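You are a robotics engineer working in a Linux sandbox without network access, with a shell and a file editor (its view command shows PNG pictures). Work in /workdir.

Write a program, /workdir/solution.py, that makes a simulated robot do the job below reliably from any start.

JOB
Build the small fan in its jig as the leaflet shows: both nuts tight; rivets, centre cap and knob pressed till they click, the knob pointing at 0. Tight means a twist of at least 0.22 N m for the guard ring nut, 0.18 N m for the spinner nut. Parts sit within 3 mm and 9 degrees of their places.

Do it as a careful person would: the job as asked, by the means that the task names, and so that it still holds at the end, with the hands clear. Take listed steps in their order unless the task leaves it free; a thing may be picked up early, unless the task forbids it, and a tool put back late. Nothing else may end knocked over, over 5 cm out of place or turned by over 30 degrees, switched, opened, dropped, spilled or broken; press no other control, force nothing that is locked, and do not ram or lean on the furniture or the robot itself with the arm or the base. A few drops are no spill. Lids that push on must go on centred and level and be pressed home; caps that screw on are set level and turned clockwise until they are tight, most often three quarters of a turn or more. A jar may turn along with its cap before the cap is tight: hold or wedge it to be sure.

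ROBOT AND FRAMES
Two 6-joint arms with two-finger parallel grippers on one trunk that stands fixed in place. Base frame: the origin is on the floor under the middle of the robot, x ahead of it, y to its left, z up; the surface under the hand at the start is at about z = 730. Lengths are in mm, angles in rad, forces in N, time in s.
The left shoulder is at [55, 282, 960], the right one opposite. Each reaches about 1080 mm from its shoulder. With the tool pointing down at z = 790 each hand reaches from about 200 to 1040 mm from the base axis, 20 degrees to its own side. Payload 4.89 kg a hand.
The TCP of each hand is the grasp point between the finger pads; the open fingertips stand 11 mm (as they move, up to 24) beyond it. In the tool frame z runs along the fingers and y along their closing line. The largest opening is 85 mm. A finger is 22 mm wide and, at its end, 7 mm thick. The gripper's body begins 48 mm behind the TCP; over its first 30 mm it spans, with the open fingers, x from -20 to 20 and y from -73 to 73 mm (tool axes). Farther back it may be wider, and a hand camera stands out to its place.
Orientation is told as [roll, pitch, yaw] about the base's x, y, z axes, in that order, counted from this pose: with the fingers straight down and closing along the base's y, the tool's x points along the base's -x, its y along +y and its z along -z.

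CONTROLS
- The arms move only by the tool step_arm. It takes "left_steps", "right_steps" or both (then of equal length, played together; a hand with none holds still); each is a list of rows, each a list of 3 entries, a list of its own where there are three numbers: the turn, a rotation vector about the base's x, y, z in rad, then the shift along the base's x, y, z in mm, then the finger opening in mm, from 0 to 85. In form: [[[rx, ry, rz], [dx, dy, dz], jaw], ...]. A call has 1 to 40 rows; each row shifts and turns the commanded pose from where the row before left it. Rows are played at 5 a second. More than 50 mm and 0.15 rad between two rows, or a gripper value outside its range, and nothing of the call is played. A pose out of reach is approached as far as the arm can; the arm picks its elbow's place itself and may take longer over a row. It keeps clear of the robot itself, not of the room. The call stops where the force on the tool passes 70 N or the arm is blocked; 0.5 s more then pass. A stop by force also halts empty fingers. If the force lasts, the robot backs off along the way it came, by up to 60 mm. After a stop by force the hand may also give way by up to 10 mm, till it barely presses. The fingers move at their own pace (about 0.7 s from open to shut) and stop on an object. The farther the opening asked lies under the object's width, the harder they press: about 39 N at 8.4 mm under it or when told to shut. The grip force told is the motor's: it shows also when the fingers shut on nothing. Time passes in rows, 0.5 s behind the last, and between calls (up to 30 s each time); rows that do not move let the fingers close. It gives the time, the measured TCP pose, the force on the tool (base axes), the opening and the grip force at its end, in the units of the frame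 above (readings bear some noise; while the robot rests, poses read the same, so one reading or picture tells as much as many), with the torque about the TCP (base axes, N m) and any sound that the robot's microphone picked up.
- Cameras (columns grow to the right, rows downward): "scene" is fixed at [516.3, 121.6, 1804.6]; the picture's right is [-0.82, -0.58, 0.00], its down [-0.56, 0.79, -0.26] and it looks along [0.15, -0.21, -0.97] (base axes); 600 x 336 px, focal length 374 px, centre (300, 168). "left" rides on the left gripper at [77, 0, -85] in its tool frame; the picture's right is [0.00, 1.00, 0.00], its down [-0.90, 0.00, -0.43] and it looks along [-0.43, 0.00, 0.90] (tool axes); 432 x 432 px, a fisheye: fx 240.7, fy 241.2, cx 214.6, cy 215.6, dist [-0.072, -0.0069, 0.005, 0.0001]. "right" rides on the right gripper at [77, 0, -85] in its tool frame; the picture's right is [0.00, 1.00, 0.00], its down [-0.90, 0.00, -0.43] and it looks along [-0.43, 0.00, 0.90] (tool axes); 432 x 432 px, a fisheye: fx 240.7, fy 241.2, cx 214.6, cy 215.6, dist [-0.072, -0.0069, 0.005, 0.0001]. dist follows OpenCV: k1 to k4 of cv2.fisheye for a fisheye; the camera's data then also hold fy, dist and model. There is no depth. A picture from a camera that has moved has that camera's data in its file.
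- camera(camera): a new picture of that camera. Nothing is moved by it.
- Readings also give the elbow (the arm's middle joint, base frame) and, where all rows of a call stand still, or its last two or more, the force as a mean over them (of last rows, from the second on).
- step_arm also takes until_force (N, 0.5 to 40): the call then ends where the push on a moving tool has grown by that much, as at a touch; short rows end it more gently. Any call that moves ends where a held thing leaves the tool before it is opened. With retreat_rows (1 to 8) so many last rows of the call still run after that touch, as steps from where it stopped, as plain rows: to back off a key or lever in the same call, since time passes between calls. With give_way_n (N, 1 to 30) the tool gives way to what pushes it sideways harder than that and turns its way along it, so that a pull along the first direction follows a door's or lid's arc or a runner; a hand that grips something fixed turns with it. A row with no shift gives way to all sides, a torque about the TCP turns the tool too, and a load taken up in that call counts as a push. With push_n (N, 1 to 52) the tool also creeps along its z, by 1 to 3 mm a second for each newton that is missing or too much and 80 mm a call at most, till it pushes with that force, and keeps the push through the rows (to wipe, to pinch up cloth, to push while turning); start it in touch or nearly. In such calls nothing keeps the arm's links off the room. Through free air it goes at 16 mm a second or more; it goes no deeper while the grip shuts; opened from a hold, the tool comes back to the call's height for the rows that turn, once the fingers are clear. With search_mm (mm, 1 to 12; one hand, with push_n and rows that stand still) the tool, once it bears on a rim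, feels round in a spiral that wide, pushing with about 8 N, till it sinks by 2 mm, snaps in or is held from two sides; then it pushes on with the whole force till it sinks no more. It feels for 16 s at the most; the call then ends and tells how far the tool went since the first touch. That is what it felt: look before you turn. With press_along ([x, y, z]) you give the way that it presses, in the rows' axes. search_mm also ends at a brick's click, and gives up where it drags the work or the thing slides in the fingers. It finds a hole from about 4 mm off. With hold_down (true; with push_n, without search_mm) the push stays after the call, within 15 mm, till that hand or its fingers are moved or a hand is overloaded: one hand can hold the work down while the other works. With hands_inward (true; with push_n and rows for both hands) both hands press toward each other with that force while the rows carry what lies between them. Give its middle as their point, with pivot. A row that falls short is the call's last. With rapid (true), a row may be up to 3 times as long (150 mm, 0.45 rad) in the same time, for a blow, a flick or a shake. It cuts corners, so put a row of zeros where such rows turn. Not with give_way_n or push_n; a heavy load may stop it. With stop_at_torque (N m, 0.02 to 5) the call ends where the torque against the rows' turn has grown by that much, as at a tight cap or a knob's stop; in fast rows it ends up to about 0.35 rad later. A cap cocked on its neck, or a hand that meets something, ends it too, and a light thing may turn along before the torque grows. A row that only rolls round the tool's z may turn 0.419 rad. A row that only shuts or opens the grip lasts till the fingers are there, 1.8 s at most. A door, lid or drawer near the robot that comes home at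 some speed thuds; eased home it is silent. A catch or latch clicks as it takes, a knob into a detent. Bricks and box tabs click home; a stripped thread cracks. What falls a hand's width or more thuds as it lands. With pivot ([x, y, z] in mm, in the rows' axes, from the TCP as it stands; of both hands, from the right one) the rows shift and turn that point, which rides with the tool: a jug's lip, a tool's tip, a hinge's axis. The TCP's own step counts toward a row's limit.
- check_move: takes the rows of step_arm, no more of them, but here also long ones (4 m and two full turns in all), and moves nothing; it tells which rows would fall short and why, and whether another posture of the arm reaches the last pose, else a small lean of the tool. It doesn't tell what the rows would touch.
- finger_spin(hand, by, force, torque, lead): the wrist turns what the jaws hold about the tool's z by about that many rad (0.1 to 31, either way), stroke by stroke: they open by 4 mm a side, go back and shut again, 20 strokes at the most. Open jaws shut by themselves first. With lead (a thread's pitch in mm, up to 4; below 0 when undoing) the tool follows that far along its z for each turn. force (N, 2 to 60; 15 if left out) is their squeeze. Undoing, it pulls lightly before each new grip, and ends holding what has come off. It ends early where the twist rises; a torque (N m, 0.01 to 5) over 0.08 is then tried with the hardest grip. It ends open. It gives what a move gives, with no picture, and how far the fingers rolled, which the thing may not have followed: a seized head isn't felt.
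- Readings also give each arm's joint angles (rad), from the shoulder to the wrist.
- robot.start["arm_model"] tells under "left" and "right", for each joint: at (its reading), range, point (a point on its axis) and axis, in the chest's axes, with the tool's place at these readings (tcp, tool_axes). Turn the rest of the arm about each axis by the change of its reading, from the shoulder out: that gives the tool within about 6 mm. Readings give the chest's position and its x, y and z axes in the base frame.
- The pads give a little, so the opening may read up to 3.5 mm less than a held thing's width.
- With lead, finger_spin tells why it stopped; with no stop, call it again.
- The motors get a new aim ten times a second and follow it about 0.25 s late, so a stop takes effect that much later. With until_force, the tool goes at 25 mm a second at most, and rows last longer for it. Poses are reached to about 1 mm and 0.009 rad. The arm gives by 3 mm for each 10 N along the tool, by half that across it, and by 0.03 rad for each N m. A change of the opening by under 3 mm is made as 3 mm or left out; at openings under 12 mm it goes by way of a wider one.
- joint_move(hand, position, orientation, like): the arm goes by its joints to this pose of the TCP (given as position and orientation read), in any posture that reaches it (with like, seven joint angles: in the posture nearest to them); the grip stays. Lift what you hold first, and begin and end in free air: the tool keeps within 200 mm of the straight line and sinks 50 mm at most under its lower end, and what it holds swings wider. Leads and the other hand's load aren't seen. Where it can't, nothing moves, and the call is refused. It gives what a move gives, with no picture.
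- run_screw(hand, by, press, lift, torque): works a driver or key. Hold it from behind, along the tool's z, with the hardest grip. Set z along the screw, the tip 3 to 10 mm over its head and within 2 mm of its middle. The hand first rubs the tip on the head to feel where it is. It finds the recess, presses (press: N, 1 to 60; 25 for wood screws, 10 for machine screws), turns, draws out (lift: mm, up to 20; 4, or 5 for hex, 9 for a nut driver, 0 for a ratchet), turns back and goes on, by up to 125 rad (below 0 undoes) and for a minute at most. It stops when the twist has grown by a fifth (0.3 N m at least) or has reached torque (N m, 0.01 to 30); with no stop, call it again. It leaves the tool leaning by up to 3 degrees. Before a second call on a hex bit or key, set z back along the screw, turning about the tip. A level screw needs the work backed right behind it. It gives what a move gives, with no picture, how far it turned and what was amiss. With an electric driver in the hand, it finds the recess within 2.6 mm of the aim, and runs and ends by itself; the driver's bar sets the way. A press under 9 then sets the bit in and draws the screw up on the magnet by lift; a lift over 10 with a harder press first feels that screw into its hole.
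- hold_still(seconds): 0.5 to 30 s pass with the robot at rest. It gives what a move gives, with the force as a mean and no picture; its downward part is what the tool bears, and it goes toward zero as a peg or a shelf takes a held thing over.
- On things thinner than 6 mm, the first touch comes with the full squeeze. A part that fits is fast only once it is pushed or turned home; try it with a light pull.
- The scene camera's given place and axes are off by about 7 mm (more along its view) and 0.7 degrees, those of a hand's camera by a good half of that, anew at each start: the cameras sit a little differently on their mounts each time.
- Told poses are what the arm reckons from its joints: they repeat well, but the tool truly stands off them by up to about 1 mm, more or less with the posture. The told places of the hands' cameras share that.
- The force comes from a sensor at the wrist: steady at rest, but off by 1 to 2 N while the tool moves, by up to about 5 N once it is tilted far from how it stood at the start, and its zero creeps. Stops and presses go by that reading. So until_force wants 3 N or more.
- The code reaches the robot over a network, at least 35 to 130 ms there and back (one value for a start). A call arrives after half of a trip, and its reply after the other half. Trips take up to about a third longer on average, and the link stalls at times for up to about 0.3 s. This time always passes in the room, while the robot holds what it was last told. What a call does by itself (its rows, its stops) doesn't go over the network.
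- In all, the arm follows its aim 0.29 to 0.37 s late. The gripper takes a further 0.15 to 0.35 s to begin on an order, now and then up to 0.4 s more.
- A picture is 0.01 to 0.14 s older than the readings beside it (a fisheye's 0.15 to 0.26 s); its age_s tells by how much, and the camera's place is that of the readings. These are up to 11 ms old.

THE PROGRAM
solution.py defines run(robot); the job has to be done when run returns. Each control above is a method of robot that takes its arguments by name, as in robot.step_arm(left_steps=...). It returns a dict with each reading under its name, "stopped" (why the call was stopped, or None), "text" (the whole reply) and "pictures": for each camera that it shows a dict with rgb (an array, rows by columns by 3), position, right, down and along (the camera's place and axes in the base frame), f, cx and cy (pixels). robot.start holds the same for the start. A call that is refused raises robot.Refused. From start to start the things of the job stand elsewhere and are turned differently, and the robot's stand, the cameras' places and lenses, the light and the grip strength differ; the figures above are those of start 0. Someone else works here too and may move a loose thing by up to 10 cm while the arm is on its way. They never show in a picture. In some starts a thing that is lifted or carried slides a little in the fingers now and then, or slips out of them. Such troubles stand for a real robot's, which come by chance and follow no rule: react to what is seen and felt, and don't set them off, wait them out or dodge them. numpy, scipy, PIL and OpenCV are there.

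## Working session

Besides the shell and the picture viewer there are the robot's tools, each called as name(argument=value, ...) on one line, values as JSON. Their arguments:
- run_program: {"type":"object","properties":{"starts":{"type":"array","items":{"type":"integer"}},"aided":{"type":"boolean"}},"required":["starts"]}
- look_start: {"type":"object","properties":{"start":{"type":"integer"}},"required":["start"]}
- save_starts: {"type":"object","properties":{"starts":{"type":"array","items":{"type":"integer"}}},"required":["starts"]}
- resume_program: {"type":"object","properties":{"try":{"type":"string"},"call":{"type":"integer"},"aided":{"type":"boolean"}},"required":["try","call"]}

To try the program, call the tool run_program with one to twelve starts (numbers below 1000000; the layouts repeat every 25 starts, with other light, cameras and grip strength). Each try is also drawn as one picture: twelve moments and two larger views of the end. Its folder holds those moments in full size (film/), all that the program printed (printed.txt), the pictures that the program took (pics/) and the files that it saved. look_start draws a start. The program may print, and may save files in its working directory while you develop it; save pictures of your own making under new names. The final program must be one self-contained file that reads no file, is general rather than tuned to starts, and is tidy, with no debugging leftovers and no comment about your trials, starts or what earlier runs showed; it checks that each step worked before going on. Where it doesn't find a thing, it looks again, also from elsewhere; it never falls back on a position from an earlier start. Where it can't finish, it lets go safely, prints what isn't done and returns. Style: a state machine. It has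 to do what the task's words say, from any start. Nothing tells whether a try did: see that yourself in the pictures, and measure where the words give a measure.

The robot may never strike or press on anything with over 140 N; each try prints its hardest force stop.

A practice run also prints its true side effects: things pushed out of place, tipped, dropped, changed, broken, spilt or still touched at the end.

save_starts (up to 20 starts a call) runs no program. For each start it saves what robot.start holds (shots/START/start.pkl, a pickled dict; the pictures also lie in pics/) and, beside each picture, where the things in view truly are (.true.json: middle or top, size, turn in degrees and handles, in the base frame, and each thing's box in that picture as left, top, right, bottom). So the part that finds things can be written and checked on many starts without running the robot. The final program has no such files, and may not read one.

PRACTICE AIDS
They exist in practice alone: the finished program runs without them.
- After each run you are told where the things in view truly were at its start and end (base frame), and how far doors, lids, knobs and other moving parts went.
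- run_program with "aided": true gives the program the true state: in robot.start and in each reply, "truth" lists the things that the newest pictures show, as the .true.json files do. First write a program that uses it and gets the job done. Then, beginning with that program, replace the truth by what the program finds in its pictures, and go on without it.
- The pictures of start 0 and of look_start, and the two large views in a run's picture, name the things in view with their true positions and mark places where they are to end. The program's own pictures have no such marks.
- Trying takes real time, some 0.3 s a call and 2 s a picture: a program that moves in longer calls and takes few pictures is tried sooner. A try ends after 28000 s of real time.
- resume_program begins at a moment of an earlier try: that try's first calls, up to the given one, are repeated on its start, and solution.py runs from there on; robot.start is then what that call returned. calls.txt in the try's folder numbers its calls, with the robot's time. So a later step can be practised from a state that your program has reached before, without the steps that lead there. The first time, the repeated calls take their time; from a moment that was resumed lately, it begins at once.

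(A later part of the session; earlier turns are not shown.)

```bash
cd /workdir && cat src/g_cell.py src/h_plan.py
```

```text
# ---------------------------------------------------------------- the work cell

SWEEP = [(-130, 170), (-110, 330), (-130, -170), (-170, -350), (10, -280), (10, 280), (-120, 470), (-120, -470)]


class Cell:
    """Both hands, the jig's pose and what stands in the way; moves through free air."""

    def __init__(self, robot):
        self.left, self.right = Hand(robot, "left", robot.start), Hand(robot, "right", robot.start)
        self.jig = pose([800.0, -50.0, 730.0])
        self.loose, self.built = [], []
        self.unseen = 170.0      # how high things may stand that are not known
        self.blocked = []        # tool poses on the way to which the fingers met something
        self.daring = 0.0        # how much less room than usual will do for a grasp

    def in_jig(self, position, yaw=0.0):
        return self.jig @ pose(position, yaw=yaw)

    def is_raised(self, found):
        return centre_of(found)[2] - self.jig[2, 3] > RAISED

    def holes(self):
        """The rivets' seats, once the grille is on."""
        return [pose([*tab[:2], self.jig[2, 3] + RIVET_SEAT]) for found in self.built if found.part is GRILLE
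                for tab in apply(found.pose, GRILLE.tabs())]

    def sockets(self):
        """The poses in which a rivet may stand loose."""
        return [self.in_jig([*hole, RACK_TOP - 12]) for hole in RACK_HOLES] + [raised(P, 2.5) for P in self.holes()]

    def hand_for(self, point):
        return self.left if apply(inverse(self.jig), point)[1] > 0 else self.right

    def hands_for(self, found):
        """The hands that may take the part.  A lying rivet goes from the right hand to the left."""
        far_right = apply(inverse(self.jig), centre_of(found))[1] < -150
        lying = found.part is RIVET and tilt_of(found.pose) > 0.5
        return [self.right] if far_right or lying else [self.left, self.right]

    # ---- room

    def rings(self, without=None):
        """The room that the parts take."""
        return [ring for found in self.loose + self.built if found is not without
                for ring in found.part.stack(found.pose)]

    def ground(self, points, rings, margin=0.0):
        """The height of whatever stands under each point, or within margin of it."""
        fixed = np.c_[apply(self.jig, FIXED_RINGS[:, :3])[:, :2], FIXED_RINGS[:, 2:] + [0, 0, self.jig[2, 3]]]
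        cx, cy, inner, outer, top = np.vstack([fixed, np.reshape(rings, (-1, 5))]).T
        away = np.hypot(points[:, :1] - cx, points[:, 1:2] - cy)
        on_rings = (away < outer + margin) & ((away > inner - margin) | (inner == 0))
        x, y, _ = apply(inverse(self.jig), points).T[..., None]
        near, far, right, left, high = FIXED_BOXES.T
        on_boxes = (x > near - margin) & (x < far + margin) & (y > right - margin) & (y < left + margin)
        return np.maximum((on_rings * top).max(1), (on_boxes * (self.jig[2, 3] + high)).max(1))

    def clearance(self, hand, T, opening, rings, margin, load=(), floor=0.0):
        """How far the hand, with the load's points (tool frame), is above everything and above the floor."""
        points = apply(T, np.vstack([hull(round(opening)), np.reshape(load, (-1, 3))]))
        wrist = hand.reach.solve(T).wrist - UP * 65
        return min(np.min(points[:, 2] - np.maximum(self.ground(points, rings, margin), self.jig[2, 3] + floor)),
                   np.min(wrist[:, 2] - self.ground(wrist, rings, 60.0)))

    def off_wall(self, hand, T):
        """The spare room between the arm and the wall."""
        corners = apply(T, [(97, 0, -85), (0, 73, -48), (0, -73, -48), (0, 50, 12), (0, -50, 12)])
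        y = apply(inverse(self.jig), np.vstack([hand.reach.solve(T).wrist, corners]))[:, 1]
        return min(y[:3].min() - 72, y[3:].min() - 20) - WALL_Y

    def reaches(self, hand, T):
        return min(hand.reach.solve(T)[:3]) > 3 and self.off_wall(hand, T) > 0

    def within_reach(self, hand, T):
        """The pose, shifted level till the arm reaches it."""
        inward = unit((hand.reach.base - T[:3, 3]) * [1, 1, 0])
        for _ in range(100):
            posture = hand.reach.solve(T)
            way = ((posture.stretch < 2) * inward - (posture.room < 0) * inward
                   + (self.off_wall(hand, T) < 0) * self.jig[:3, 1])
            if not way.any():
                break
            T = shifted(T, 3.0 * way)
        return T

    # ---- moves

    def crossing(self, hand, goal):
        """Poses from where the hand is to the goal, turning the way that its last joint allows."""
        start = hand.aim
        normal = np.cross(start[:3, 2], goal[:3, 2])
        swing = unit(normal) * np.arctan2(np.linalg.norm(normal), start[:3, 2] @ goal[:3, 2])
        short = yaw_of((turn(swing) @ start[:3, :3]).T @ goal[:3, :3])
        for twist in (short, short - np.sign(short) * 2 * np.pi):
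            count = int(max(2, distance(start, goal) / 25, np.hypot(twist, np.linalg.norm(swing)) / 0.11)) + 1
            path = [pose(start[:3, 3] + s * (goal - start)[:3, 3], turn(s * swing) @ start[:3, :3])
                    @ pose(yaw=s * twist) for s in np.linspace(0, 1, count + 1)]
            if np.abs(np.diff([hand.reach.solve(T).roll for T in path])).max() < 2.0:
                break
        return path

    def travel(self, hand, goal, load=(), rest=2):
        """Go up as far as is needed, across, and slowly down to the goal."""
        rings, opening = self.rings(), max(hand.width, hand.jaw)
        room = self.clearance(hand, goal, opening, rings, 0.0, load)
        if room < -8.0:
            raise Setback(f"there is no room for the {hand.name} hand")
        path = self.crossing(hand, raised(goal, np.clip(50.0 - room, 0.0, 22.0)))
        floor = max(self.unseen, BOARD_TOP + GRILLE.height - 7.0)
        lifts = np.array([max(0.0, 12.0 - self.clearance(hand, T, opening, rings, 16.0, load, floor)) for T in path])
        heights = np.array([T[2, 3] for T in path])
        needed = maximum_filter(heights + lifts, 3, mode="nearest")
        roof = np.minimum(np.maximum.accumulate(needed), np.maximum.accumulate(needed[::-1])[::-1])
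        rows, last = [], hand.aim
        for T in [self.within_reach(hand, raised(T, lift)) for T, lift in zip(path, roof - heights)]:
            if np.abs(T - last).max() > 1e-3:
                rows += hand.line(T, 40.0, last)
            last = T
        hand.glide(rows + hand.line(goal, 11.0, last), rest)

    def park(self, hand):
        place = tool_pose([520.0, self.jig[1, 3] + (480.0 if hand is self.left else -330.0), 1060.0])
        if distance(hand.aim, place) > 60:
            self.travel(hand, place, rest=0)

    def take(self, hand):
        """Make room for this hand."""
        self.park(self.right if hand is self.left else self.left)
        return hand

    # ---- looking

    def look(self, hand, target, away, yaw=0.0, lean=-0.3):
        """A picture of the target from that far along the camera's axis, or from as near as is safe."""
        axes, rings = tool_pose([0, 0, 0], yaw, lean)[:3, :3], self.rings()
        for further in np.arange(away, away + 200, 8):
            T = self.within_reach(hand, pose(target - axes @ (CAMERA_PLACE + further * CAMERA_AXIS), axes))
            if self.clearance(hand, T, OPEN, rings, 16.0, floor=self.unseen) > 16:
                break
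        else:
            raise Setback("there is no room to look from")
        self.travel(self.take(hand), T)
        if hand.width < OPEN - 3:
            hand.grip(OPEN)
        return hand.picture()

    def look_twice(self, hand, target, away, lean=-0.3):
        sides = sorted((-0.3 * away, 0.3 * away), key=lambda side: abs(target[1] + side - hand.aim[1, 3]))
        return [self.look(hand, target + [0, side, 0], away, lean=lean) for side in sides]

    def beside_fan(self, view):
        """The view without the fan and the jig's posts."""
        around = heading(np.arange(12) * np.pi / 6)
        bodies = [[(-168, 0, 43, 9), (-168, 0, 43, 46), (-60, 0, 22, 50)],
                  [(0, 0, 46, 9), (0, 0, 46, 84), (0, 0, 3, 130)]]
        bodies += [[(x, y, 10, 9), (x, y, 10, POST_TOP)] for x, y, _ in POSTS]
        if len(self.built) > 1:
            bodies.append([(0, 0, 26, 176), (0, 0, 92, 130), (0, 0, 92, 100)])
        if len(self.built) > 7:
            bodies += [[(0, 0, 112, 136), (0, 0, 112, 120)]]
            bodies += [[(x, y, 14, 125), (x, y, 14, 145)] for x, y, _ in POSTS]
        for body in bodies:
            view = view.past(apply(self.jig, np.vstack([around * r + [x, y, z] for x, y, r, z in body])))
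        return view

    def take_stock(self, view, wanted):
        """Bring the list of loose parts up to date with the view; wanted tells how many there are of each."""
        view = self.beside_fan(view)

        def in_plain_sight(found):
            ray = unit(centre_of(found) - view.eye)
            return ray[2] < -0.87 and view.shows(view.project(apply(found.pose, found.part.body()))).all()

        kept = [found for found in self.loose if not in_plain_sight(found)]
        ranked = distinct(things_in(self, view, wanted) + kept, LEAST_TRUST)
        self.loose = [found for k, found in enumerate(ranked) if wanted[found.part] + (found.part is RIVET)
                      > sum(other.part is found.part for other in ranked[:k])]

    def survey(self):
        """Find the jig, and with it the true seats of both cameras."""
        hand, self.unseen = self.take(self.right), 170.0
        for place in ([600, -60, 1040], [680, -60, 1070], [600, 40, 1070], [600, -180, 1070]):
            self.travel(hand, tool_pose(place))
            jig = spot_jig(hand.picture(), self.jig[2, 3])
            if jig is not None:
                break
        else:
            raise Setback("the jig is not in sight")
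        self.jig, self.unseen = level(jig, self.jig[2, 3]), 70.0
        views = []
        for hand in (self.right, self.left):
            self.take(hand)
            views.append([])
            for place, yaw, lean in (([-75, 0, 250], 0, 0), ([-120, 0, 190], 0, 0.5), ([-80, 15, 210], 1.57, 0),
                                     ([-60, 0, 175], 0, -0.3), ([-80, -15, 210], -1.57, 0)):
                self.travel(hand, self.within_reach(hand, tool_pose(apply(self.jig, place), yaw, lean)))
                views[-1].append(hand.picture())
        mounts, jig, borne_out = calibrate(views, self.jig)
        if borne_out < 0.45:
            raise Setback("the pictures of the jig do not agree")
        (self.right.mount, self.left.mount), self.jig = mounts, jig


# ---------------------------------------------------------------- planning a grasp

Plan = namedtuple("Plan", "cost hand grasp pick opening goal")
APPROACH = 24.0
# Ways to come down on a part: what it costs, the room left beside other things, and beside the part.
APPROACHES = ((0.0, 5.0, 7.0), (0.3, 2.0, 4.0), (0.9, 0.7, 2.0))
LETTING_GO = 8.0


def backed(T, way):
    """The tool's pose that far up, but not across the closing line of its fingers."""
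    return shifted(T, way * unit(UP - T[2, 1] * T[:3, 1]))


def ranked(cell, hand, tools, headroom):
    """The numbers of the tool poses that the hand reaches from above, each with its cost, cheapest first."""
    costs = []
    for k, T in enumerate(tools):
        if cell.reaches(hand, T) and cell.reaches(hand, backed(T, headroom)):
            posture = hand.reach.solve(T)
            tried = sum(distance(T, B) < 12 and np.linalg.norm(difference(T, B)[1]) < 0.4 for B in cell.blocked)
            costs.append((0.06 * abs(posture.roll) + 0.3 * np.arccos(min(1.0, -T[2, 2]))
                          + 0.01 * max(0.0, 30 - min(posture[:3])) + 0.6 * tried, k))
    return sorted(costs)


def first_clear(cell, hand, tools, order, opening, rings, margin):
    for cost, k in order:
        if all(cell.clearance(hand, backed(tools[k], way), opening, rings, margin) > 1.2 - cell.daring
               for way in (0, 10)):
            return cost, k
    return np.inf, None


def plan_put(cell, hand, grasp, goals, headroom, rings):
    """The cheapest of the goals at which the hand can let go of a part that it holds so, with its cost."""
    tools = [raised(P @ grasp.tool, grasp.short) for P in goals]
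    cost, k = first_clear(cell, hand, tools, ranked(cell, hand, tools, headroom - grasp.short),
                          grasp.width + LETTING_GO, rings, 1.2)
    return cost, None if k is None else goals[k]


def plan_move(cell, found, goals, headroom, building, rings=None):
    """The cheapest grasp with which a hand takes the part to one of the goals, or None."""
    part, rings = found.part, cell.rings(without=found) if rings is None else rings
    lies, best = part.turns(found.pose), Plan(np.inf, *[None] * 5)
    grasps = [grasp for grasp in part.grasps(found.pose) if grasp.builds or not building]
    for grasp in sorted(grasps, key=lambda grasp: grasp.cost):
        if grasp.cost >= best.cost:
            break
        picks = [P @ grasp.tool for P in lies]
        for hand in cell.hands_for(found):
            order = ranked(cell, hand, picks, APPROACH)
            if first_clear(cell, hand, picks, order, grasp.width + 2 * APPROACHES[-1][2], rings, 0.7)[1] is None:
                continue
            put_cost, goal = plan_put(cell, hand, grasp, goals, headroom, rings)
            base = grasp.cost + put_cost + 0.1 * (hand is not cell.hand_for(found.pose[:3, 3]))
            for extra, margin, gap in APPROACHES:
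                if base + extra >= best.cost:
                    break
                opening = grasp.width + 2 * gap
                cost, pick = first_clear(cell, hand, picks, order, opening, rings, margin)
                if base + extra + cost < best.cost:
                    best = Plan(base + extra + cost, hand, grasp, picks[pick], opening, goal)
    return best if best.hand else None


def free_places(cell, found):
    """Level poses on free stretches of the board, nearest first."""
    part, inset, spacing = found.part, min(found.part.radius, 40.0) + 12, 45 if found.part is RIVET else 20
    grid = np.array([(x, y, BOARD_TOP) for x in np.arange(BOARD_X[0] + inset, BOARD_X[1] - inset, spacing)
                     for y in np.arange(inset - BOARD_Y, BOARD_Y - inset, spacing)])
    places = apply(cell.jig, grid)
    room = part.radius + (45 if part is RIVET else 18)
    free = cell.ground(places, cell.rings(without=found), room) < places[:, 2] + 0.5
    return [pose(place) for place in sorted(places[free], key=lambda place: np.linalg.norm(place - centre_of(found)))]


def resting(found, floor):
    """The poses in which the part may be set down on the floor."""
    return [T for P in found.part.rests(floor, found.pose) for T in found.part.turns(P)]


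def plan_halt(cell, found, goals, headroom):
    """A move to a free place from where the part can go on to one of the goals, or None."""
    part, rings = found.part, cell.rings(without=found)

    def roomy(P):
        plan = plan_move(cell, Found(part, part.settled(P), 1.0), goals, headroom, True, rings)
        return plan and plan.opening - plan.grasp.width > 13

    for floor in free_places(cell, found)[:8 if part is RIVET else 200]:
        onward = [P for P in part.rests(floor, found.pose) if roomy(P)]
        plan = onward and plan_move(cell, found, [T for P in onward for T in part.turns(P)], APPROACH, False)
        if plan:
            return plan
    return None


def plan_aside(cell, found):
    """A move to a free place well away from the guards' seat, or None."""
    places = [floor for floor in free_places(cell, found) if not by_guard(cell, floor[:3, 3], 75.0)]
    plans = (plan_move(cell, found, resting(found, floor), APPROACH, False) for floor in places[:20])
    return next((plan for plan in plans if plan), None)


def plan_press(cell, top, rings):
    """The hand that presses best on that point with its shut fingertips, and its pose."""
    tools = [pinch(top + UP * 2 * np.sin(lean), yaw, lean, 0, 9.0 * (lean > 0))
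             for lean in np.arange(0, 0.7, 0.12) for yaw in np.arange(24) * np.pi / 12]
    options = []
    for hand in (cell.right, cell.left):
        cost, k = first_clear(cell, hand, tools, ranked(cell, hand, tools, 10.0), 0, rings, 0.5)
        if k is not None:
            options.append((cost + 0.03 * (distance(hand.aim, tools[k]) > 250), hand, tools[k]))
    if not options:
        raise Setback("its top is out of reach")
    return min(options, key=lambda option: option[0])[1:]


def by_guard(cell, point, margin):
    """Whether the point is under the guards' seat, or within margin of it."""
    return any(np.hypot(point[0] - x, point[1] - y) < outer + margin for x, y, _, outer, _ in BASKET.stack(cell.jig))
```

```bash
cd /workdir && cat src/i_job.py
```

```text
# ---------------------------------------------------------------- the job

Thread = namedtuple("Thread", "pitch torque")
CLICK = "click"
# How far a part that is let go in its seat may be off: sideways, upward, tilted and turned.
Leeway = namedtuple("Leeway", "aside up tilt turn")
# entry: how far above its seat the part may first meet something.  rest: how far above it the part stands,
# at most, once it has gone in and before it is fastened.
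Step = namedtuple("Step", "part entry rest fastening leeway")
STEPS = [Step(BASKET, 48.0, 2.5, None, Leeway(3.0, 2.0, 0.025, 0.016)),
         Step(RING_NUT, 45.0, 15.0, Thread(2.0, 0.34), None),
         Step(HUB, 27.0, 2.5, None, Leeway(3.0, 3.5, 0.1, 0.12)),
         *[Step(BLADE, 17.5, 3.0, None, Leeway(4.5, 5.0, 0.2, 0.12))] * 3,
         Step(SPINNER, 10.0, 9.5, Thread(1.0, 0.29), None),
         Step(GRILLE, 14.0, 3.5, None, Leeway(3.0, 2.0, 0.025, 0.03)),
         *[Step(RIVET, 16.0, 4.0, CLICK, None)] * 4,
         Step(CAP, 13.0, 3.0, CLICK, Leeway(3.0, 5.0, 0.1, np.pi)),
         Step(KNOB, 14.0, 3.0, CLICK, Leeway(3.0, 5.0, 0.1, 0.09))]
# Each part's seat: the part that it is centred on (else the motor), and its height.
SEATS = {BASKET: (None, 84.0), RING_NUT: (None, 87.0), HUB: (None, 105.0), SPINNER: (HUB, 123.0),
         GRILLE: (BASKET, 127.5), CAP: (GRILLE, 160.0)}
BLADE_SEAT, KNOB_SEAT = np.array([14.7, 0.0, 3.0]), np.array([*DIAL[:2], 46.0])
# A lying rivet's pose in the jig frame as it goes from the right hand to the left.
HANDOVER = pose([-100.0, -180.0, 185.0], turn([-np.pi / 4, 0, 0])) @ pose(yaw=np.pi / 2)
MOST_SETBACKS = 9
TO_SEAT, TO_BOARD, TO_HOLE, TO_LEFT_HAND = "seat", "board", "hole", "left hand"


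class Assembly:
    """The state machine.  Each state is a method that returns the next state; a setback leads to `recover`."""

    def __init__(self, robot):
        self.robot, self.cell = robot, Cell(robot)
        self.motor = None                # the jig frame, moved to the motor's axis: the fan has play in its jig
        self.setbacks, self.sweep = 0.0, []
        self.found = None                # the loose part that is being dealt with
        self.plan = self.errand = self.goal = None
        self.held, self.misfits = None, 0    # its pose in the tool frame, and its failures to go in from this grip

    def run(self, state=None):
        state = state or self.survey
        while state:
            try:
                state = state()
            except (Setback, self.robot.Refused) as trouble:
                print(f"{self.step.part.name if self.step else 'end'}: {trouble}")
                self.setbacks += 1
                state = self.recover if self.setbacks < MOST_SETBACKS + 4 else self.report

    # ---- what is where

    @property
    def step(self):
        return STEPS[len(self.cell.built)] if len(self.cell.built) < len(STEPS) else None

    def wanted(self):
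        return Counter(step.part for step in STEPS[len(self.cell.built):])

    def pose_of(self, part):
        return next(found.pose for found in self.cell.built if found.part is part)

    def seats(self):
        """The poses in which the present step's part may end."""
        part = self.step.part
        if part is BLADE:
            return self.vacant([P @ pose(BLADE_SEAT) for P in HUB.turns(self.pose_of(HUB))])
        if part is RIVET:
            return RIVET.turns(self.holes()[0])
        if part is KNOB:
            return [self.cell.in_jig(KNOB_SEAT)]
        base, height = SEATS[part]
        return part.turns(level(self.pose_of(base) if base else self.motor, self.motor[2, 3] + height))

    def vacant(self, seats):
        taken = [found.pose for found in self.cell.built + self.cell.loose
                 if found.part is self.step.part and found is not self.found]
        return [P for P in seats if all(distance(P, other) > 9 for other in taken)]

    def holes(self):
        """The seats that still lack a rivet, the farthest from the left arm first."""
        return sorted(self.vacant(self.cell.holes()), key=lambda P: -distance(P, pose(self.cell.left.reach.base)))

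    def follow_fan(self, views):
        """Move the fan, with all that is built on it and the goal, to where the views show its outer guard."""
        cell = self.cell
        guards = [found for found in cell.built if isinstance(found.part, Guard)]
        if guards and self.step.part not in (GRILLE, KNOB):
            part, before, _ = guards[-1]
            P, share = fit_turning(views, part, part.border, before, (2, 2, 0.3, 0.002, 0.002, 0.01), 0.055, search=4)
            if share > 0.3:
                shift = level(P, before[2, 3]) @ inverse(before)
                cell.built = [found._replace(pose=shift @ found.pose) for found in cell.built]
                self.motor, self.goal = pose(apply(shift, self.motor[:3, 3]), cell.jig[:3, :3]), shift @ self.goal

    def view_fan(self):
        """Two views of the part that was put in last."""
        part = self.step.part
        target = apply(self.goal, part.middle) if part is KNOB else self.motor[:3, 3] + UP * POST_TOP
        views = self.cell.look_twice(self.plan.hand, target, max(part.viewing, 170.0), 0.0)
        self.follow_fan(views)
        return views

    def above_seat(self, T):
        """How far the held part is above its goal when the tool is at T."""
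        return (T @ self.held)[2, 3] - self.goal[2, 3]

    # ---- handling

    def holding(self):
        width = self.plan.grasp.width
        return width - min(3.6, 0.6 * width) < self.plan.hand.width < width + 3.5

    def check_grip(self):
        if not self.holding():
            raise Setback(f"the fingers are {self.plan.hand.width:.1f} mm apart, not on the part")

    def lift(self, ways=(3, 7, 12, 18, 26), rest=2):
        hand = self.plan.hand
        hand.glide([self.cell.within_reach(hand, raised(hand.aim, way)) for way in ways], rest)

    def let_go(self, P):
        """Open the fingers and lift them clear; the part is then loose at that pose."""
        hand = self.plan.hand
        self.held, self.found = None, Found(self.found.part, P, SURE)
        self.cell.loose.append(self.found)
        hand.grip(max(hand.width, self.plan.grasp.width + LETTING_GO))
        self.lift()

    def bring(self, height):
        """Carry the held part to that height above its goal, and see how it sits in the fingers."""
        cell, part, hand = self.cell, self.found.part, self.cell.take(self.plan.hand)
        cell.travel(hand, cell.within_reach(hand, raised(self.goal @ inverse(self.held), height)),
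                    apply(self.held, part.body()))
        self.check_grip()
        view = hand.picture()
        self.held = in_hand(view, part, self.held)
        return view

    def look_over(self, target):
        self.cell.take_stock(self.cell.look(self.cell.hand_for(target), target, 280.0), self.wanted())

    # ---- states: finding and taking a part

    def survey(self):
        """Find the jig and see what lies around it."""
        cell = self.cell
        cell.survey()
        for number, place in enumerate(SWEEP):
            if number < 4 or self.wanted() - Counter(found.part for found in cell.loose):
                self.look_over(apply(cell.jig, [*place, 20.0]))
        cell.unseen, self.motor = 0.0, cell.jig
        return self.find

    def find(self):
        """Choose a loose part of the step's kind; if none is known, look over the table for one."""
        cell, part = self.cell, self.step.part
        if self.setbacks >= MOST_SETBACKS:
            return self.finish
        in_the_way = [found for found in cell.loose if part is BASKET and self.setbacks < 3 and found.trust > 0.6
                      and not isinstance(found.part, (Guard, Blade)) and by_guard(cell, centre_of(found), 56.0)]
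        known = in_the_way or [found for found in cell.loose if found.part is part]
        if known:
            self.found = max(known, key=lambda found: found.trust + cell.is_raised(found) - 0.25 * tilt_of(found.pose))
            return self.examine
        if not self.sweep:
            last = centre_of(self.found) if self.found else cell.jig[:3, 3]
            places = [apply(cell.jig, [*place, 20.0]) for place in SWEEP]
            self.sweep = sorted([np.array([*last[:2], places[0][2]]), *places], key=lambda p: np.linalg.norm(p - last))
        self.look_over(self.sweep.pop(0))
        if not self.sweep and not any(found.part is part for found in cell.loose):
            self.setbacks += 2
            raise Setback("it is not in sight")
        return self.find

    def examine(self):
        """Measure the chosen part's pose from two sides."""
        cell, part, centre = self.cell, self.found.part, centre_of(self.found)
        views = cell.look_twice(cell.hand_for(centre), centre, part.viewing)
        cell.take_stock(views[-1], self.wanted())
        if cell.is_raised(self.found) and part is not RIVET:
            found = Found(part, *fit_near(views, part, self.found.pose, (4, 4, 4, 0.08, 0.08, 0.1), 8))
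        else:
            found = locate(views, part, part.guesses(cell, centre), 10)
            found = locate(views, part, part.guesses(cell, centre_of(found)), 4) if found.trust > 0.1 else found
        seen = found.trust > LEAST_TRUST
        cell.loose = [other for other in cell.loose if other is not self.found and (
            other.part is not part or np.linalg.norm(centre_of(other) - (centre_of(found) if seen else centre)) > 9)]
        if not seen:
            self.setbacks += 0.34
            return self.find
        cell.loose.append(found)
        self.found, self.sweep = found, []
        return self.choose_grasp

    def choose_grasp(self):
        """Plan the move to the seat; where no grasp serves both ends, to a halt on the way."""
        cell, step, found = self.cell, self.step, self.found
        cell.daring = 0.5 * int(self.setbacks)
        if found.part is not step.part:
            errand, plan = TO_BOARD, plan_aside(cell, found)
        else:
            lying = step.part is RIVET and tilt_of(found.pose) > 0.5
            goals, headroom = ([cell.jig @ HANDOVER], 0.0) if lying else (self.seats(), step.entry)
            errand, plan = TO_LEFT_HAND if lying else TO_SEAT, plan_move(cell, found, goals, headroom, True)
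            if not plan and step.part is RIVET and cell.is_raised(found):
                self.goal = level(found.pose, goals[0][2, 3])
                return self.press_home
            if not plan and step.part is RIVET and not lying:
                errand, plan = TO_HOLE, plan_move(cell, found, RIVET.turns(self.holes()[-1]), headroom, True)
            if not plan:
                errand, plan = TO_BOARD, plan_halt(cell, found, goals, headroom)
        if not plan:
            cell.loose = [other for other in cell.loose if other is not found] + [found._replace(trust=0.1)]
            raise Setback("no grasp fits")
        self.errand, self.plan, self.goal = errand, plan, plan.goal
        self.setbacks += 0.0 if errand == TO_SEAT else 0.25
        return self.pick

    def pick(self):
        """Look once more from just above the part, grip it and lift it."""
        cell, part, plan = self.cell, self.found.part, self.plan
        hand, P = cell.take(plan.hand), plan.pick @ inverse(plan.grasp.tool)
        hand.grip(plan.opening)
        cell.travel(hand, backed(plan.pick, APPROACH), rest=3)
        views, middle = [hand.picture()], pose(apply(P, part.middle))
        seen, share = best_fit(*(fit(views, part.shape, P, (3, 3, 0.2, 0.005, 0.005, 0.03), (3, 2, 1.5), search, middle)
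                                 for search in (0, 6)))
        if share < 0.3:
            raise Setback("it is no longer where it was")
        pick = seen @ plan.grasp.tool
        hand.settle(backed(pick, 14.0), 0.7)
        if hand.touch(pick[:3, 3] - hand.aim[:3, 3], 5.0, 2.0) and distance(hand.at, pick) > 2.5:
            cell.blocked.append(pick)
            raise Setback("the fingers met something on the way down")
        shift = (hand.at[:3, 3] - pick[:3, 3]) @ pick[:3, :3] * [1, 0, 1]
        hand.grip(0)
        self.check_grip()
        self.held, self.misfits = inverse(plan.grasp.tool @ pose(shift)), 0
        cell.loose = [other for other in cell.loose if other is not self.found]
        if self.step.fastening is CLICK and cell.is_raised(self.found) and hand.touch(UP * 5.0, 4.0, 1.0):
            self.goal = level(seen, self.seats()[0][2, 3])      # it withstands a light pull: it is home
            self.let_go(self.goal)
            return self.accept
        self.lift((2, 5, 9, 14, 19, 25, 32), rest=1)
        self.check_grip()
        return self.onward()

    def onward(self):
        """The state that goes on with the held part."""
        return {TO_BOARD: self.lay_down, TO_LEFT_HAND: self.hand_over}.get(self.errand, self.carry)

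    def hand_over(self):
        """The left hand takes the rivet by its head, from the right hand that holds it by its shank."""
        cell, giver, taker = self.cell, self.cell.right, self.cell.left
        self.bring(0.0)
        grasp = RIVET.grasps(pose())[0]
        pick = giver.at @ self.held @ pose(yaw=np.pi) @ grasp.tool
        taker.jaw = opening = grasp.width + 14.0
        cell.travel(taker, pick @ pose(-UP * 90))
        taker.move(pick @ pose(-UP * 30), 20.0)
        taker.settle(pick @ pose(-UP * 14), 0.7)
        if taker.touch(pick[:3, 3] - taker.aim[:3, 3], 5.0, 2.0) and distance(taker.at, pick) > 2.5:
            taker.move(pick @ pose(-UP * 90), 20.0)
            raise Setback("the left hand's fingers met something")
        taker.grip(0)
        if abs(taker.width - grasp.width) > 3.5:
            taker.grip(opening)
            taker.move(pick @ pose(-UP * 90), 20.0)
            raise Setback("the left hand did not get hold of it")
        giver.grip(self.plan.grasp.width + 14.0)
        self.plan, self.held = self.plan._replace(hand=taker, grasp=grasp, opening=opening), inverse(grasp.tool)
        taker.move(pick @ pose(-UP * 60), 10.0)
        return self.choose_hole

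    def choose_hole(self):
        """The next hole if the hand reaches it; else any that it reaches, as a halt for the other hand."""
        cell, plan = self.cell, self.plan
        for self.errand, holes in ((TO_SEAT, self.holes()[:1]), (TO_HOLE, self.holes()[1:])):
            _, goal = plan_put(cell, plan.hand, plan.grasp, [P for hole in holes for P in RIVET.turns(hole)],
                               self.step.entry, cell.rings())
            if goal is not None:
                self.goal = goal
                return self.carry
        return self.put_back

    # ---- states: building it in

    def carry(self):
        """Bring the part over its seat, and see where the seat is now."""
        part = self.step.part
        view = self.bring(self.step.entry + 5.0)
        self.follow_fan([view.past(apply(view.tool @ self.held, part.body()))])
        if part is BLADE:
            for P in [view.tool @ self.held] + [found.pose for found in self.cell.built if found.part is BLADE]:
                view = view.past(apply(P, BLADE.root()))
            self.follow_seat(view, HUB.shape, self.pose_of(HUB), (1.5, 1.5, 0.3, 0.012, 0.012, 0.04), 0)
        if part is KNOB:
            view = view.past(apply(view.tool @ self.held, KNOB.body()))
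            self.follow_seat(view, dial_shape, self.goal @ pose(DIAL - KNOB_SEAT), (3, 3, 0.2, 1e-3, 1e-3, 1e-3), 6)
        return self.insert

    def follow_seat(self, view, shape, before, give, search):
        P, share = fit([view], shape, before, give, search=search)
        if share > 0.3:
            self.goal = P @ inverse(before) @ self.goal

    def insert(self):
        """Lower the part into its seat, feeling for the way in if it bears on a rim."""
        step, hand = self.step, self.plan.hand
        hand.clicked, self.misfits = False, self.misfits + 1
        hand.settle(raised(self.goal @ inverse(self.held), step.entry), 0.4 if step.part is BLADE else 0.7)
        hand.touch(-UP * (step.entry + 2.5), 4.0, 1.5)
        on_post = POST_TOP - RIVET_SEAT + 1.8 if step.part is RIVET else -np.inf
        if self.above_seat(hand.at) > max(step.rest, on_post) or step.part is CAP:
            hand.press(6.0 if step.part is BLADE else 8.0, search_mm=2.0 if step.part is BLADE else 3.5)
        if self.above_seat(hand.at) < on_post:
            self.draw_to_post()
        self.check_grip()
        if self.above_seat(hand.at) > step.rest:
            raise Setback(f"it stands {self.above_seat(hand.at):.1f} mm above its seat")
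        if isinstance(step.fastening, Thread):
            return self.screw
        if step.part is RIVET:
            self.goal = level(hand.at @ self.held, self.goal[2, 3])
        self.let_go(raised(self.goal, 2.5 * (step.fastening is CLICK)))
        if step.part is not RIVET:
            return self.inspect
        return self.accept if hand.clicked else self.choose_grasp if self.errand == TO_HOLE else self.press_home

    def draw_to_post(self):
        """A rivet that is through the tabs may bear on the post under them: draw it, and the fan, over the bore."""
        hand = self.plan.hand
        for _ in range(3):
            ways = (apply(self.cell.jig, POSTS) - (hand.at @ self.held)[:3, 3]) * [1, 1, 0]
            way = min(ways, key=np.linalg.norm)
            if np.linalg.norm(way) < (2.0 if self.above_seat(hand.at) < self.step.rest - 0.5 else 0.8):
                return
            hand.touch(way, 9.0, 1.0)
            hand.touch(-UP * 6.0, 4.0, 1.0)

    def screw(self):
        """Run the nut down its thread stroke by stroke, slowly at the last, then tighten it.

        The strokes are made about the jig's axis, which draws the fan to the middle of the posts.
        """
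        hand, thread, width = self.plan.hand, self.step.fastening, self.plan.grasp.width
        hand.move(raised(hand.aim, -1.0))
        for _ in range(16):
            near = self.above_seat(hand.at) < thread.pitch + 0.7
            if not hand.twist(hand.room_to_turn(1), 0.1 if near else 0.35, thread.pitch, stop_at_torque=0.12):
                break
            if self.above_seat(hand.at) < -2.0:
                break
            hand.grip(width + 10.0)
            hand.move(shifted(hand.aim, (self.cell.jig - hand.aim)[:3, 3] * [1, 1, 0]), rest=0)
            hand.twist(-hand.room_to_turn(-1), 0.4)
            hand.grip(width - 3.0)
        for _ in range(3):
            hand.spin(by=4.0, force=20.0, torque=thread.torque, lead=thread.pitch)
            if hand.stopped:
                break
        gap = self.above_seat(hand.at)
        if "torque asked for" not in hand.stopped or gap > 3.0:
            print(f"{self.step.part.name}: it is not tight, {gap:.1f} mm above its seat")
            return self.unscrew
        self.let_go(self.goal)
        self.view_fan()
        return self.accept

    def unscrew(self):
        """Turn a nut that did not run true back off its thread, to set it on anew."""
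        hand, thread = self.plan.hand, self.step.fastening
        self.setbacks += 1
        while self.above_seat(hand.at) < self.step.rest - 1.0:
            before = hand.at
            hand.spin(by=-20.0, force=30.0, lead=-thread.pitch)
            if distance(before, hand.at) < thread.pitch:
                break
        hand.grip(0)
        return self.recover

    def inspect(self):
        """See from two sides that the part sits in its seat."""
        step, leeway, views = self.step, self.step.leeway, self.view_fan()
        P, share = fit_near(views, step.part, step.part.settled(self.goal), (3, 3, 2, 0.04, 0.05, 0.06), 5)
        if share < 0.25:
            raise Setback("it cannot be seen in its seat")
        shift, turned = P[:3, 3] - self.goal[:3, 3], abs(wrap(yaw_of(P) - yaw_of(self.goal)))
        if (np.linalg.norm(shift[:2]) > leeway.aside or shift[2] > leeway.up or tilt_of(P) > leeway.tilt
                or turned > leeway.turn + 0.005 * self.setbacks):
            raise Setback("it does not sit true in its seat")
        self.goal = level(P, self.goal[2, 3])
        return self.press_home if step.fastening is CLICK and not self.plan.hand.clicked else self.accept

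    def press_home(self):
        """Press on the part's top with the shut fingertips till it clicks."""
        cell = self.cell
        hand, T = plan_press(cell, self.goal[:3, 3] + UP * self.step.part.height, cell.rings(without=self.found))
        self.plan, hand.clicked, hand.jaw = self.plan._replace(hand=cell.take(hand)), False, 0.0
        cell.travel(hand, raised(T, 10.0), rest=5)
        hand.touch(-UP * 13.0, 4.0, 1.5)
        for force in (30.0, 51.0, 52.0):
            if not hand.clicked:
                hand.press(force)
        self.lift((4, 12, 22))
        if not hand.clicked:
            raise Setback("it did not click")
        if self.step.part is RIVET:
            self.view_fan()
        return self.accept

    def accept(self):
        """The step is done."""
        cell = self.cell
        cell.loose = [other for other in cell.loose if other is not self.found]
        cell.built.append(Found(self.step.part, self.goal, SURE))
        self.found, self.setbacks, cell.blocked = None, 0.0, []
        return self.find if self.step else self.finish

    # ---- states: setting down, recovering and ending

    def lay_down(self):
        """Set the held part down at its goal on the board."""
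        hand = self.plan.hand
        self.misfits += 1
        self.bring(18.0)
        hand.settle(raised(self.goal @ inverse(self.held), 14.0), 0.7)
        hand.touch(-UP * 18.0, 4.0, 1.5)
        self.let_go(self.found.part.settled(self.goal))
        return self.find

    def put_back(self):
        """Choose a place for the held part, to let go of it and take it anew."""
        cell, plan, part = self.cell, self.plan, self.found.part
        grasp = plan.grasp._replace(tool=inverse(self.held))
        held = Found(part, plan.hand.at @ self.held, SURE)
        places = [part.turns(self.found.pose)] + [resting(held, floor) for floor in free_places(cell, held)[:30]]
        for goals in places:
            _, goal = plan_put(cell, plan.hand, grasp, goals, APPROACH, cell.rings())
            if goal is not None:
                self.errand, self.goal = TO_BOARD, goal
                return self.lay_down
        raise Setback("there is no place to put it down")

    def recover(self):
        """Get the hand clear, then try again from where things stand, or give up."""
        if self.motor is None:
            return self.survey if self.setbacks < 3 else self.finish
        if self.step and self.plan:
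            hand = self.plan.hand
            hand.play([], rest=4)
            if self.held is not None and not self.holding():
                self.found, self.held = Found(self.found.part, hand.at @ self.held, 0.5), None
                if distance(self.found.pose, self.goal) < self.step.entry + 12:
                    self.cell.loose.append(self.found._replace(pose=self.goal))
            if self.held is None:
                hand.grip(max(hand.width, self.plan.opening) if hand.width > 1 else 0)
            self.lift()
        if self.held is not None:
            return self.onward() if self.misfits < 2 and self.setbacks < MOST_SETBACKS else self.put_back
        return self.find if self.step else self.finish

    def finish(self):
        for hand in (self.cell.right, self.cell.left):
            self.cell.park(hand)
        return self.report

    def report(self):
        missing = [step.part.name for step in STEPS[len(self.cell.built):]]
        print("Not done: " + ", ".join(missing) if missing else "The fan is built.")


def run(robot):
    Assembly(robot).run()
```

```bash
cd /workdir && cat build.sh dev/harness.py dev/main.py dev/off.py dev/sim.py; cat dev/lg.sh dev/sum.sh; ls; ls runs 2>/dev/null | tail -15; cp -r src tmp/src_v3
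```

```text
#!/bin/bash
# build.sh [dev files]: without one, the plain program
cd /workdir
if [ -n "$1" ]; then cat src/*.py dev/harness.py dev/main.py $(for f in "$@"; do [ $f != dev/main.py ] && echo $f; done) > solution.py; else cat src/*.py > solution.py; fi
python3 - <<'P'
import ast,builtins,symtable
s=open('/workdir/solution.py').read(); t=symtable.symtable(s,'s','exec')
known={x.get_name() for x in t.get_symbols() if x.is_assigned() or x.is_imported() or x.is_namespace()}|set(dir(builtins))
def walk(t):
    for x in t.get_symbols():
        if x.is_global() and x.is_referenced() and x.get_name() not in known: print('UNDEFINED',x.get_name(),'in',t.get_name())
    for c in t.get_children(): walk(c)
walk(t); print('built',s.count('\n'),'lines')
P

# ================= development harness (not part of the final program)
import pickle, os, sys, time as _time
np.set_printoptions(suppress=True, linewidth=200, precision=2)
LOG = open('log.txt', 'w', buffering=1)
def note(*a): print(*a, file=LOG)
class Spy:
    def __init__(s, robot, n=0): s.r = robot; s.n = n; s.start = robot.start; s.Refused = robot.Refused; s.truth = robot.start.get('truth'); s.last = robot.start; s.start.setdefault('arm_model', pickle.load(open('/workdir/shots/0/start.pkl','rb'))['arm_model'])
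    def __getattr__(s, name):
        def call(**kw):
            r = getattr(s.r, name)(**kw); s.n += 1
            if 'truth' in r: s.truth = r['truth']
            if name == 'camera': note('#%d camera %s' % (s.n, kw['camera'])); return r
            if name == 'check_move': note('#%d check_move' % s.n, r['text'][:200]); return r
            s.last = r
            h = kw.get('hand') or ('left' if 'left_steps' in kw else 'right' if 'right_steps' in kw else getattr(s, 'h', 'right')); s.h = h
            o = {k: (np.round(v, 2).tolist() if not isinstance(v, (str, bool)) else v) for k, v in kw.items() if not k.endswith('_steps') and k != 'hand'}
            rows = kw.get(h + '_steps'); d = '' if rows is None else '%dr d%s j%.0f' % (len(rows), np.round(np.sum([q[1] for q in rows], 0), 1).tolist(), rows[-1][2])
            extra = [l for l in r['text'].split('\n') if not l.startswith(('left_', 'right_', 'time', 'chest', 'left joints', 'right joints'))]
            f = lambda v: ','.join('%g' % x for x in v)
            note('#%d t%.0f %s %s %s %s-> %s o %s F %s T %s w %g/%.0f %s' % (s.n, r['time'], h[0].upper(), '' if name == 'step_arm' else name, d, o or '', f(r[h + '_position']), f(r[h + '_orientation']), f(r[h + '_wrist_force']), f(r[h + '_torque']), r[h + '_grip_width'], r[h + '_finger_force'], ' | '.join(extra)))
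            return r
        return call
    def __getstate__(s): return {}
    def __setstate__(s, d): pass
_picture = Hand.picture
def _spy_picture(self):
    v = _picture(self); v.n = self.robot.n
    pickle.dump(dict(name=self.name, rgb=v.rgb, told=v.told, mount=self.mount, at=self.at, width=self.width, focal=v.focal, centre=v.centre, dist=v.dist, truth=self.robot.truth), open('v%04d.pkl' % v.n, 'wb'))
    return v
Hand.picture = _spy_picture
def truth_of(robot, name): return [t for t in robot.truth if t['name'] == name]
class _P(pickle.Pickler):
    def persistent_id(s, o):
        if isinstance(o, Spy): return 'spy'
        if (isinstance(o, type) or callable(o) and hasattr(o, '__code__')) and getattr(o, '__qualname__', '') in globals() and globals()[o.__qualname__] is o and o.__module__ == Spy.__module__: return o.__qualname__
def checkpoint(c, label='', extra=None):
    n = c.robot.n
    with open('ck%04d.pkl' % n, 'wb') as f: _P(f).dump((c, extra))
    pass
def restore(robot, run, n):
    import glob
    d = glob.glob('/workdir/runs/%03d_*' % run)[0]; spy = Spy(robot, n)
    class U(pickle.Unpickler):
        def persistent_load(s, k): return spy if k == 'spy' else globals()[k]
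    c, extra = U(open(d + '/ck%04d.pkl' % n, 'rb')).load()
    return spy, c, extra
def true_pose(robot, name, k=0):
    t = truth_of(robot, name)[k]; note('TRUTH', name, t['centre'], t['yaw'], t['tilt'])
    return pose(np.array(t['centre'], float) - UP * t['size'][2] / 2, yaw=np.radians(t['yaw'] + 90))
def dev_pick(c, h, P, z, width, yaw=0.0, lean=0.0, jaw=0, extra=16):
    """grip part at P (bottom frame) with the fingertips at height z over its bottom"""
    G = tool_pose([0, 0, z], yaw, lean) @ pose([0, 0, -fingertip(width)])
    W = pose(P[:3, 3]) @ G
    h.grip(width + extra); c.travel(h, raised(W, 35)); h.picture()
    h.move(W, stride=6, until_force=8); h.grip(jaw); h.picture(); h.move(raised(h.aim, 40), stride=10, rest=2); h.picture()
    return inverse(P) @ W
def spin(h, **kw):
    h.read(h.robot.finger_spin(hand=h.name, **kw)); h.aim = h.at; h.jaw = h.width
_play = Hand.play
def _spy_play(self, *a, **k):
    r = _play(self, *a, **k); d, w = difference(self.aim, self.at)
    if np.abs(d).max() > 0.9 or np.abs(w).max() > 0.01: note('   off aim', d.round(1), w.round(3).tolist())
    return r
Hand.play = _spy_play
NAMES={BASKET:'white guard basket',RING_NUT:'guard ring nut',HUB:'rotor hub',BLADE:'rotor blade',SPINNER:'spinner nut',GRILLE:'green-rimmed grille',RIVET:'push rivet',CAP:'centre cap',KNOB:'dial knob'}
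PARTS={p.name:p for p in NAMES}
_pid=_P.persistent_id
_P.persistent_id=lambda s,o: 'part:'+o.name if isinstance(o,Part) else _pid(s,o)
def restore(robot, run, n):
    import glob
    d=glob.glob('/workdir/runs/'+run)[0]; spy=Spy(robot,n)
    class U(pickle.Unpickler):
        def persistent_load(s,k): return spy if k=='spy' else PARTS[k[5:]] if k.startswith('part:') else globals()[k]
    a,_=U(open(d+'/ck%04d.pkl'%n,'rb')).load(); return a
def vs_truth(a,part,P):
    L=[t for t in (a.robot.truth or []) if t['name']==NAMES[part]]; c=apply(P,[38,0,4] if part is BLADE else UP*part.height/2)
    s='%s@%s t%.0f'%(part.name,apply(inverse(a.cell.jig),c).round(1).tolist(),np.degrees(tilt_of(P)))
    if not L: return s
    t=min(L,key=lambda t:np.linalg.norm(t['centre']-c))
    y=np.degrees(wrap(yaw_of(P)-np.radians(t['yaw']+90*(part is not BLADE)),2*np.pi/part.folds)) if part.folds else 0
    return s+' err%s truetilt %s dyaw %.0f'%((c-t['centre']).round(1).tolist(),t['tilt'],y)
def _wrap(name):
    f=getattr(Assembly,name)
    def g(self,*A,**K):
        note('STATE',name,'n',self.robot.n,'t%.0f'%self.robot.last['time'])
        if name in('find','choose_grasp','carry','recover') : checkpoint(self,name)
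        try: r=f(self,*A,**K)
        except (Setback,self.robot.Refused) as e: note('SETBACK',name,self.robot.n,e); raise
        if name=='examine': note('EXAM',r.__name__,'%.2f'%self.found.trust,vs_truth(self,self.found.part,self.found.pose))
        if name=='survey': note('LOOSE',[(x.part.name,round(float(x.trust),2),apply(inverse(self.cell.jig),centre_of(x))[:2].round().tolist()) for x in self.cell.loose])
        if name=='choose_grasp':
            p=self.plan; d=lambda T:'%.0f/%.0f'%(np.degrees(np.arccos(min(1,-T[2,2]))),np.degrees(p.hand.reach.solve(T).roll))
            note('PLAN',p.hand.name,'cost %.2f w %.0f open %.0f'%(p.cost,p.grasp.width,p.opening),'pick',d(p.pick),'put',d(p.goal@p.grasp.tool),self.errand)
        if name=='carry': note('HELD',vs_truth(self,self.found.part,self.plan.hand.at@self.held),'vs plan',np.r_[difference(inverse(self.plan.grasp.tool),self.held)].round(2).tolist())
        return r
    g.__name__=name; setattr(Assembly,name,g)
for _n in 'survey find examine choose_grasp pick hand_over choose_hole carry insert screw unscrew inspect press_home lay_down put_back recover finish'.split(): _wrap(_n)
_accept=Assembly.accept
def _acc(self):
    F=[(t['centre'],t['yaw']) for t in self.robot.truth or [] if t['name']=='small fan body']
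    note('DONE',len(self.cell.built),'t%.0f'%self.robot.last['time'],vs_truth(self,self.step.part,self.goal),'fan',apply(inverse(self.cell.jig),self.motor[:3,3])[:2].round(1),'%.1f'%np.degrees(yaw_of(([self.cell.jig]+[x.pose for x in self.cell.built if x.part is BASKET])[-1])-yaw_of(self.cell.jig)),F); return _accept(self)
Assembly.accept=_acc
_fit=fit
def fit(views,shape,guess,sigma,reaches=(4,3,2,1.5),search=0,about=None):
    P,sh=_fit(views,shape,guess,sigma,reaches,search,about); fr=sys._getframe(1); who=fr.f_code.co_name
    while who in('<genexpr>','fit_turning','fit_near'): fr=fr.f_back; who=fr.f_code.co_name
    if who not in('locate','spot_jig'):
        note('FIT',who,[v.n for v in views],'share %.2f'%sh,np.r_[difference(guess,P)].round(2).tolist())
        nm=getattr(getattr(shape,'__self__',None),'name','dial'); pickle.dump((nm,guess,P,[v.n for v in views]),open('fit%04d_%s_%s.pkl'%(views[0].n,who,nm[:3]),'wb'))
    return P,sh
def run(robot):
    if RESUME: a=restore(robot,*RESUME[:2]); a.run(getattr(a,RESUME[2]))
    else: Assembly(Spy(robot)).run()
RESUME=None
"""offline helpers: loads the program's sources"""
import glob,pickle,types,json,sys
for f in sorted(glob.glob('/workdir/src/*.py')): exec(compile(open(f).read(),f,'exec'))
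np.set_printoptions(suppress=True,linewidth=200,precision=2)
def RUN(n): return glob.glob('/workdir/runs/%03d_*'%n)[0] if isinstance(n,int) else n
def loadv(run,n=None,mount=None):
    f=run if n is None else RUN(run)+'/v%04d.pkl'%n
    d=pickle.load(open(f,'rb')); T=d['told']
    pic=dict(rgb=d['rgb'],f=d['focal'][0],fy=d['focal'][1],cx=d['centre'][0],cy=d['centre'][1],dist=d['dist'],right=T[:3,0],down=T[:3,1],along=T[:3,2],position=T[:3,3])
    v=View(pic,types.SimpleNamespace(mount=d['mount'] if mount is None else mount,at=d['at'],width=d['width'])); v.truth=d['truth']; v.name=d['name']; v.n=int(f[-8:-4]); return v
def allv(run): return [loadv(f) for f in sorted(glob.glob(RUN(run)+'/v*.pkl'))]
def startv(s,h):
    d=pickle.load(open(f'/workdir/shots/{s}/start.pkl','rb')); r,p,y=d[h+'_orientation']
    return View(d['pictures'][h],types.SimpleNamespace(mount=np.zeros(6),at=tool_pose(d[h+'_position'],y,-p,r),width=85))
def overlay(v,items=(),centre=None,half=60,scale=4,mask=False,label=''):
    im=v.rgb[...,::-1].copy()
    if mask: im[v.free==0]=im[v.free==0]//2+np.array([90,0,90],np.uint8)
    im=cv2.resize(im,None,fx=scale,fy=scale,interpolation=cv2.INTER_CUBIC)
    for shape,T in items:
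        for e in shape(apply(inverse(T),v.eye)):
            for p in v.project(apply(T,e.points)): cv2.circle(im,tuple(np.round(((p+.5)*scale-.5)*4).astype(int)),4,(0,0,255),-1,cv2.LINE_AA,2)
    if centre is not None:
        c=v.project(centre) if len(centre)==3 else np.array(centre); c=np.clip(c,half,431-half).astype(int)
        im=im[int((c[1]-half)*scale):int((c[1]+half)*scale),int((c[0]-half)*scale):int((c[0]+half)*scale)].copy()
    cv2.putText(im,'%s %s'%(getattr(v,'n',''),label),(4,14),0,0.5,(0,255,255),1,cv2.LINE_AA)
    return im
def grid(v,T,ax,hw,hh,res,step=5):
    u,w={'z':([0,-1,0],[-1,0,0]),'x':([0,-1,0],[0,0,-1]),'y':([1,0,0],[0,0,-1])}[ax]
    A,B=np.meshgrid(np.arange(-hw,hw+1e-6,res),np.arange(-hh,hh+1e-6,res))
    uv=v.project(apply(T,A[...,None]*np.array(u)+B[...,None]*np.array(w))).astype(np.float32)
    im=cv2.remap(v.rgb,uv[...,0],uv[...,1],cv2.INTER_CUBIC)[...,::-1].copy(); ov=im.copy()
    for a in np.arange(-(hw//step)*step,hw+1,step): x=int(round((a+hw)/res)); cv2.line(ov,(x,0),(x,im.shape[0]),(255,255,0),1)
    for b in np.arange(-(hh//step)*step,hh+1,step): y=int(round((b+hh)/res)); cv2.line(ov,(0,y),(im.shape[1],y),(255,255,0),1)
    im=cv2.addWeighted(im,0.75,ov,0.25,0)
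    for a in np.arange(-(hw//step)*step,hw+1,step): cv2.putText(im,'%g'%(a*sum(u)+0),(int((a+hw)/res)+2,12),0,0.4,(0,255,255),1)
    for b in np.arange(-(hh//step)*step,hh+1,step): cv2.putText(im,'%g'%(b*sum(w)+0),(2,int((b+hh)/res)-2),0,0.4,(0,255,255),1)
    return im
def sheet(ims,cols,out='/workdir/tmp/m.png'):
    H=max(i.shape[0] for i in ims); W=max(i.shape[1] for i in ims)
    ims=[cv2.copyMakeBorder(i,0,H-i.shape[0]+3,0,W-i.shape[1]+3,cv2.BORDER_CONSTANT) for i in ims]
    while len(ims)%cols: ims.append(np.zeros_like(ims[0]))
    cv2.imwrite(out,np.vstack([np.hstack(ims[i:i+cols]) for i in range(0,len(ims),cols)]))
def truth(s):
    out=[]
    for c in ['scene','left','right']:
        for t in json.load(open(f'/workdir/shots/{s}/pics/000_{c}.true.json'))['things']:
            if not any(o['name']==t['name'] and o['centre']==t['centre'] for o in out): out.append(t)
    return out
def views_of(r):
    out={}
    for l in open(f'/workdir/runs/{r}/log.txt'):
        if l.startswith('VIEW'): _,n,lab=l.strip().split(' ',2); out.setdefault(lab,[]).append(loadv('/workdir/runs/'+r,int(n)))
    return out
def jig_of(r): return pickle.load(open(f'/workdir/runs/{r}/jig.pkl','rb'))
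exec(open('/workdir/dev/off.py').read())
import time
NAMES={'white guard basket':BASKET,'guard ring nut':RING_NUT,'rotor hub':HUB,'rotor blade':BLADE,'spinner nut':SPINNER,'green-rimmed grille':GRILLE,'push rivet':RIVET,'centre cap':CAP,'dial knob':KNOB}
SH={BASKET:'B',RING_NUT:'N',HUB:'H',BLADE:'b',SPINNER:'S',GRILLE:'G',RIVET:'r',CAP:'C',KNOB:'K'}
def ctr(part,P): return apply(P,[38,0,4] if part is BLADE else UP*part.height/2)
def fake(s,jig=None):
    r=types.SimpleNamespace(start=pickle.load(open(f'/workdir/shots/{s%25}/start.pkl','rb')),Refused=KeyError)
    a=Assembly(r); b=[t for t in truth(s%25) if t['name']=='small fan body'][0]
    a.cell.jig=pose([b['centre'][0]+83,b['centre'][1],730]) if jig is None else jig; a.cell.unseen=0; return a
PARTS={p.name:p for p in SH}; TN={v:k for k,v in NAMES.items()}
def ck(run,n):
    class U(pickle.Unpickler):
        def persistent_load(s,k): return types.SimpleNamespace(Refused=KeyError) if k=='spy' else PARTS[k[5:]] if k.startswith('part:') else globals()[k]
    return U(open('/workdir/runs/%s/ck%04d.pkl'%(run,n),'rb')).load()[0]
def inj(a,P): return apply(inverse(a.cell.jig),P[:3,3] if np.ndim(P)==2 else P).round(1)
#!/bin/bash
# lg.sh rundir [from call] [to call] [width]
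grep -v "^left_\|^right_\|^chest\| camera \(left\|right\)\|^time" /workdir/runs/$1/log.txt | sed 's/the commanded pose now lies.*//; s/the force on the tool changed by as much as was asked/TOUCH/; s/stopped in row/row/; s/ (\(right\|left\) hand)//' | awk -v n=${2:-0} -v m=${3:-99999} 'BEGIN{p=(n==0)} /^#/{k=substr($1,2)+0; if(k>=n)p=1; if(k>m)p=0} p' | cut -c1-${4:-330}
#!/bin/bash
grep -E "^(SETBACK|PLAN|EXAM|HELD|DONE|FIT|LOOSE)" /workdir/runs/$1/log.txt | cut -c1-${2:-190}
build.sh
dev
pics
runs
shots
solution.py
src
start0
tmp
022_start103
022_start107
022_start114
023_start100
023_start101
023_start102
023_start103
023_start104
023_start108
023_start111
023_start114
023_start115
023_start118
023_start121
023_start123
```

```bash
cd /workdir && for s in 102 108 114; do echo == $s; grep -n "SETBACK" runs/023_start$s/log.txt; done; ls runs/023_start102 | grep -v "^v0\|^fit\|^ck" | head -20
```

```text
== 102
509:SETBACK insert 322 it stands 4.9 mm above its seat
== 108
184:SETBACK insert 130 it stands 2.7 mm above its seat
== 114
59:SETBACK carry 46 the left hand was held up: stopped in row 4 (left hand): the held thing left the tool; the commanded pose is now the measured one
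333:SETBACK pick 209 the right hand was held up: stopped in row 8 (right hand): the held thing left the tool; the commanded pose is now the measured one
654:SETBACK insert 405 it stands 5.0 mm above its seat
673:SETBACK insert 413 it stands 13.3 mm above its seat
739:SETBACK insert 453 it stands 5.0 mm above its seat
757:SETBACK insert 461 it stands 5.1 mm above its seat
820:SETBACK pick 500 the fingers are 23.9 mm apart, not on the part
calls.txt
film
film.png
log.txt
pics
printed.txt
solution.py
```

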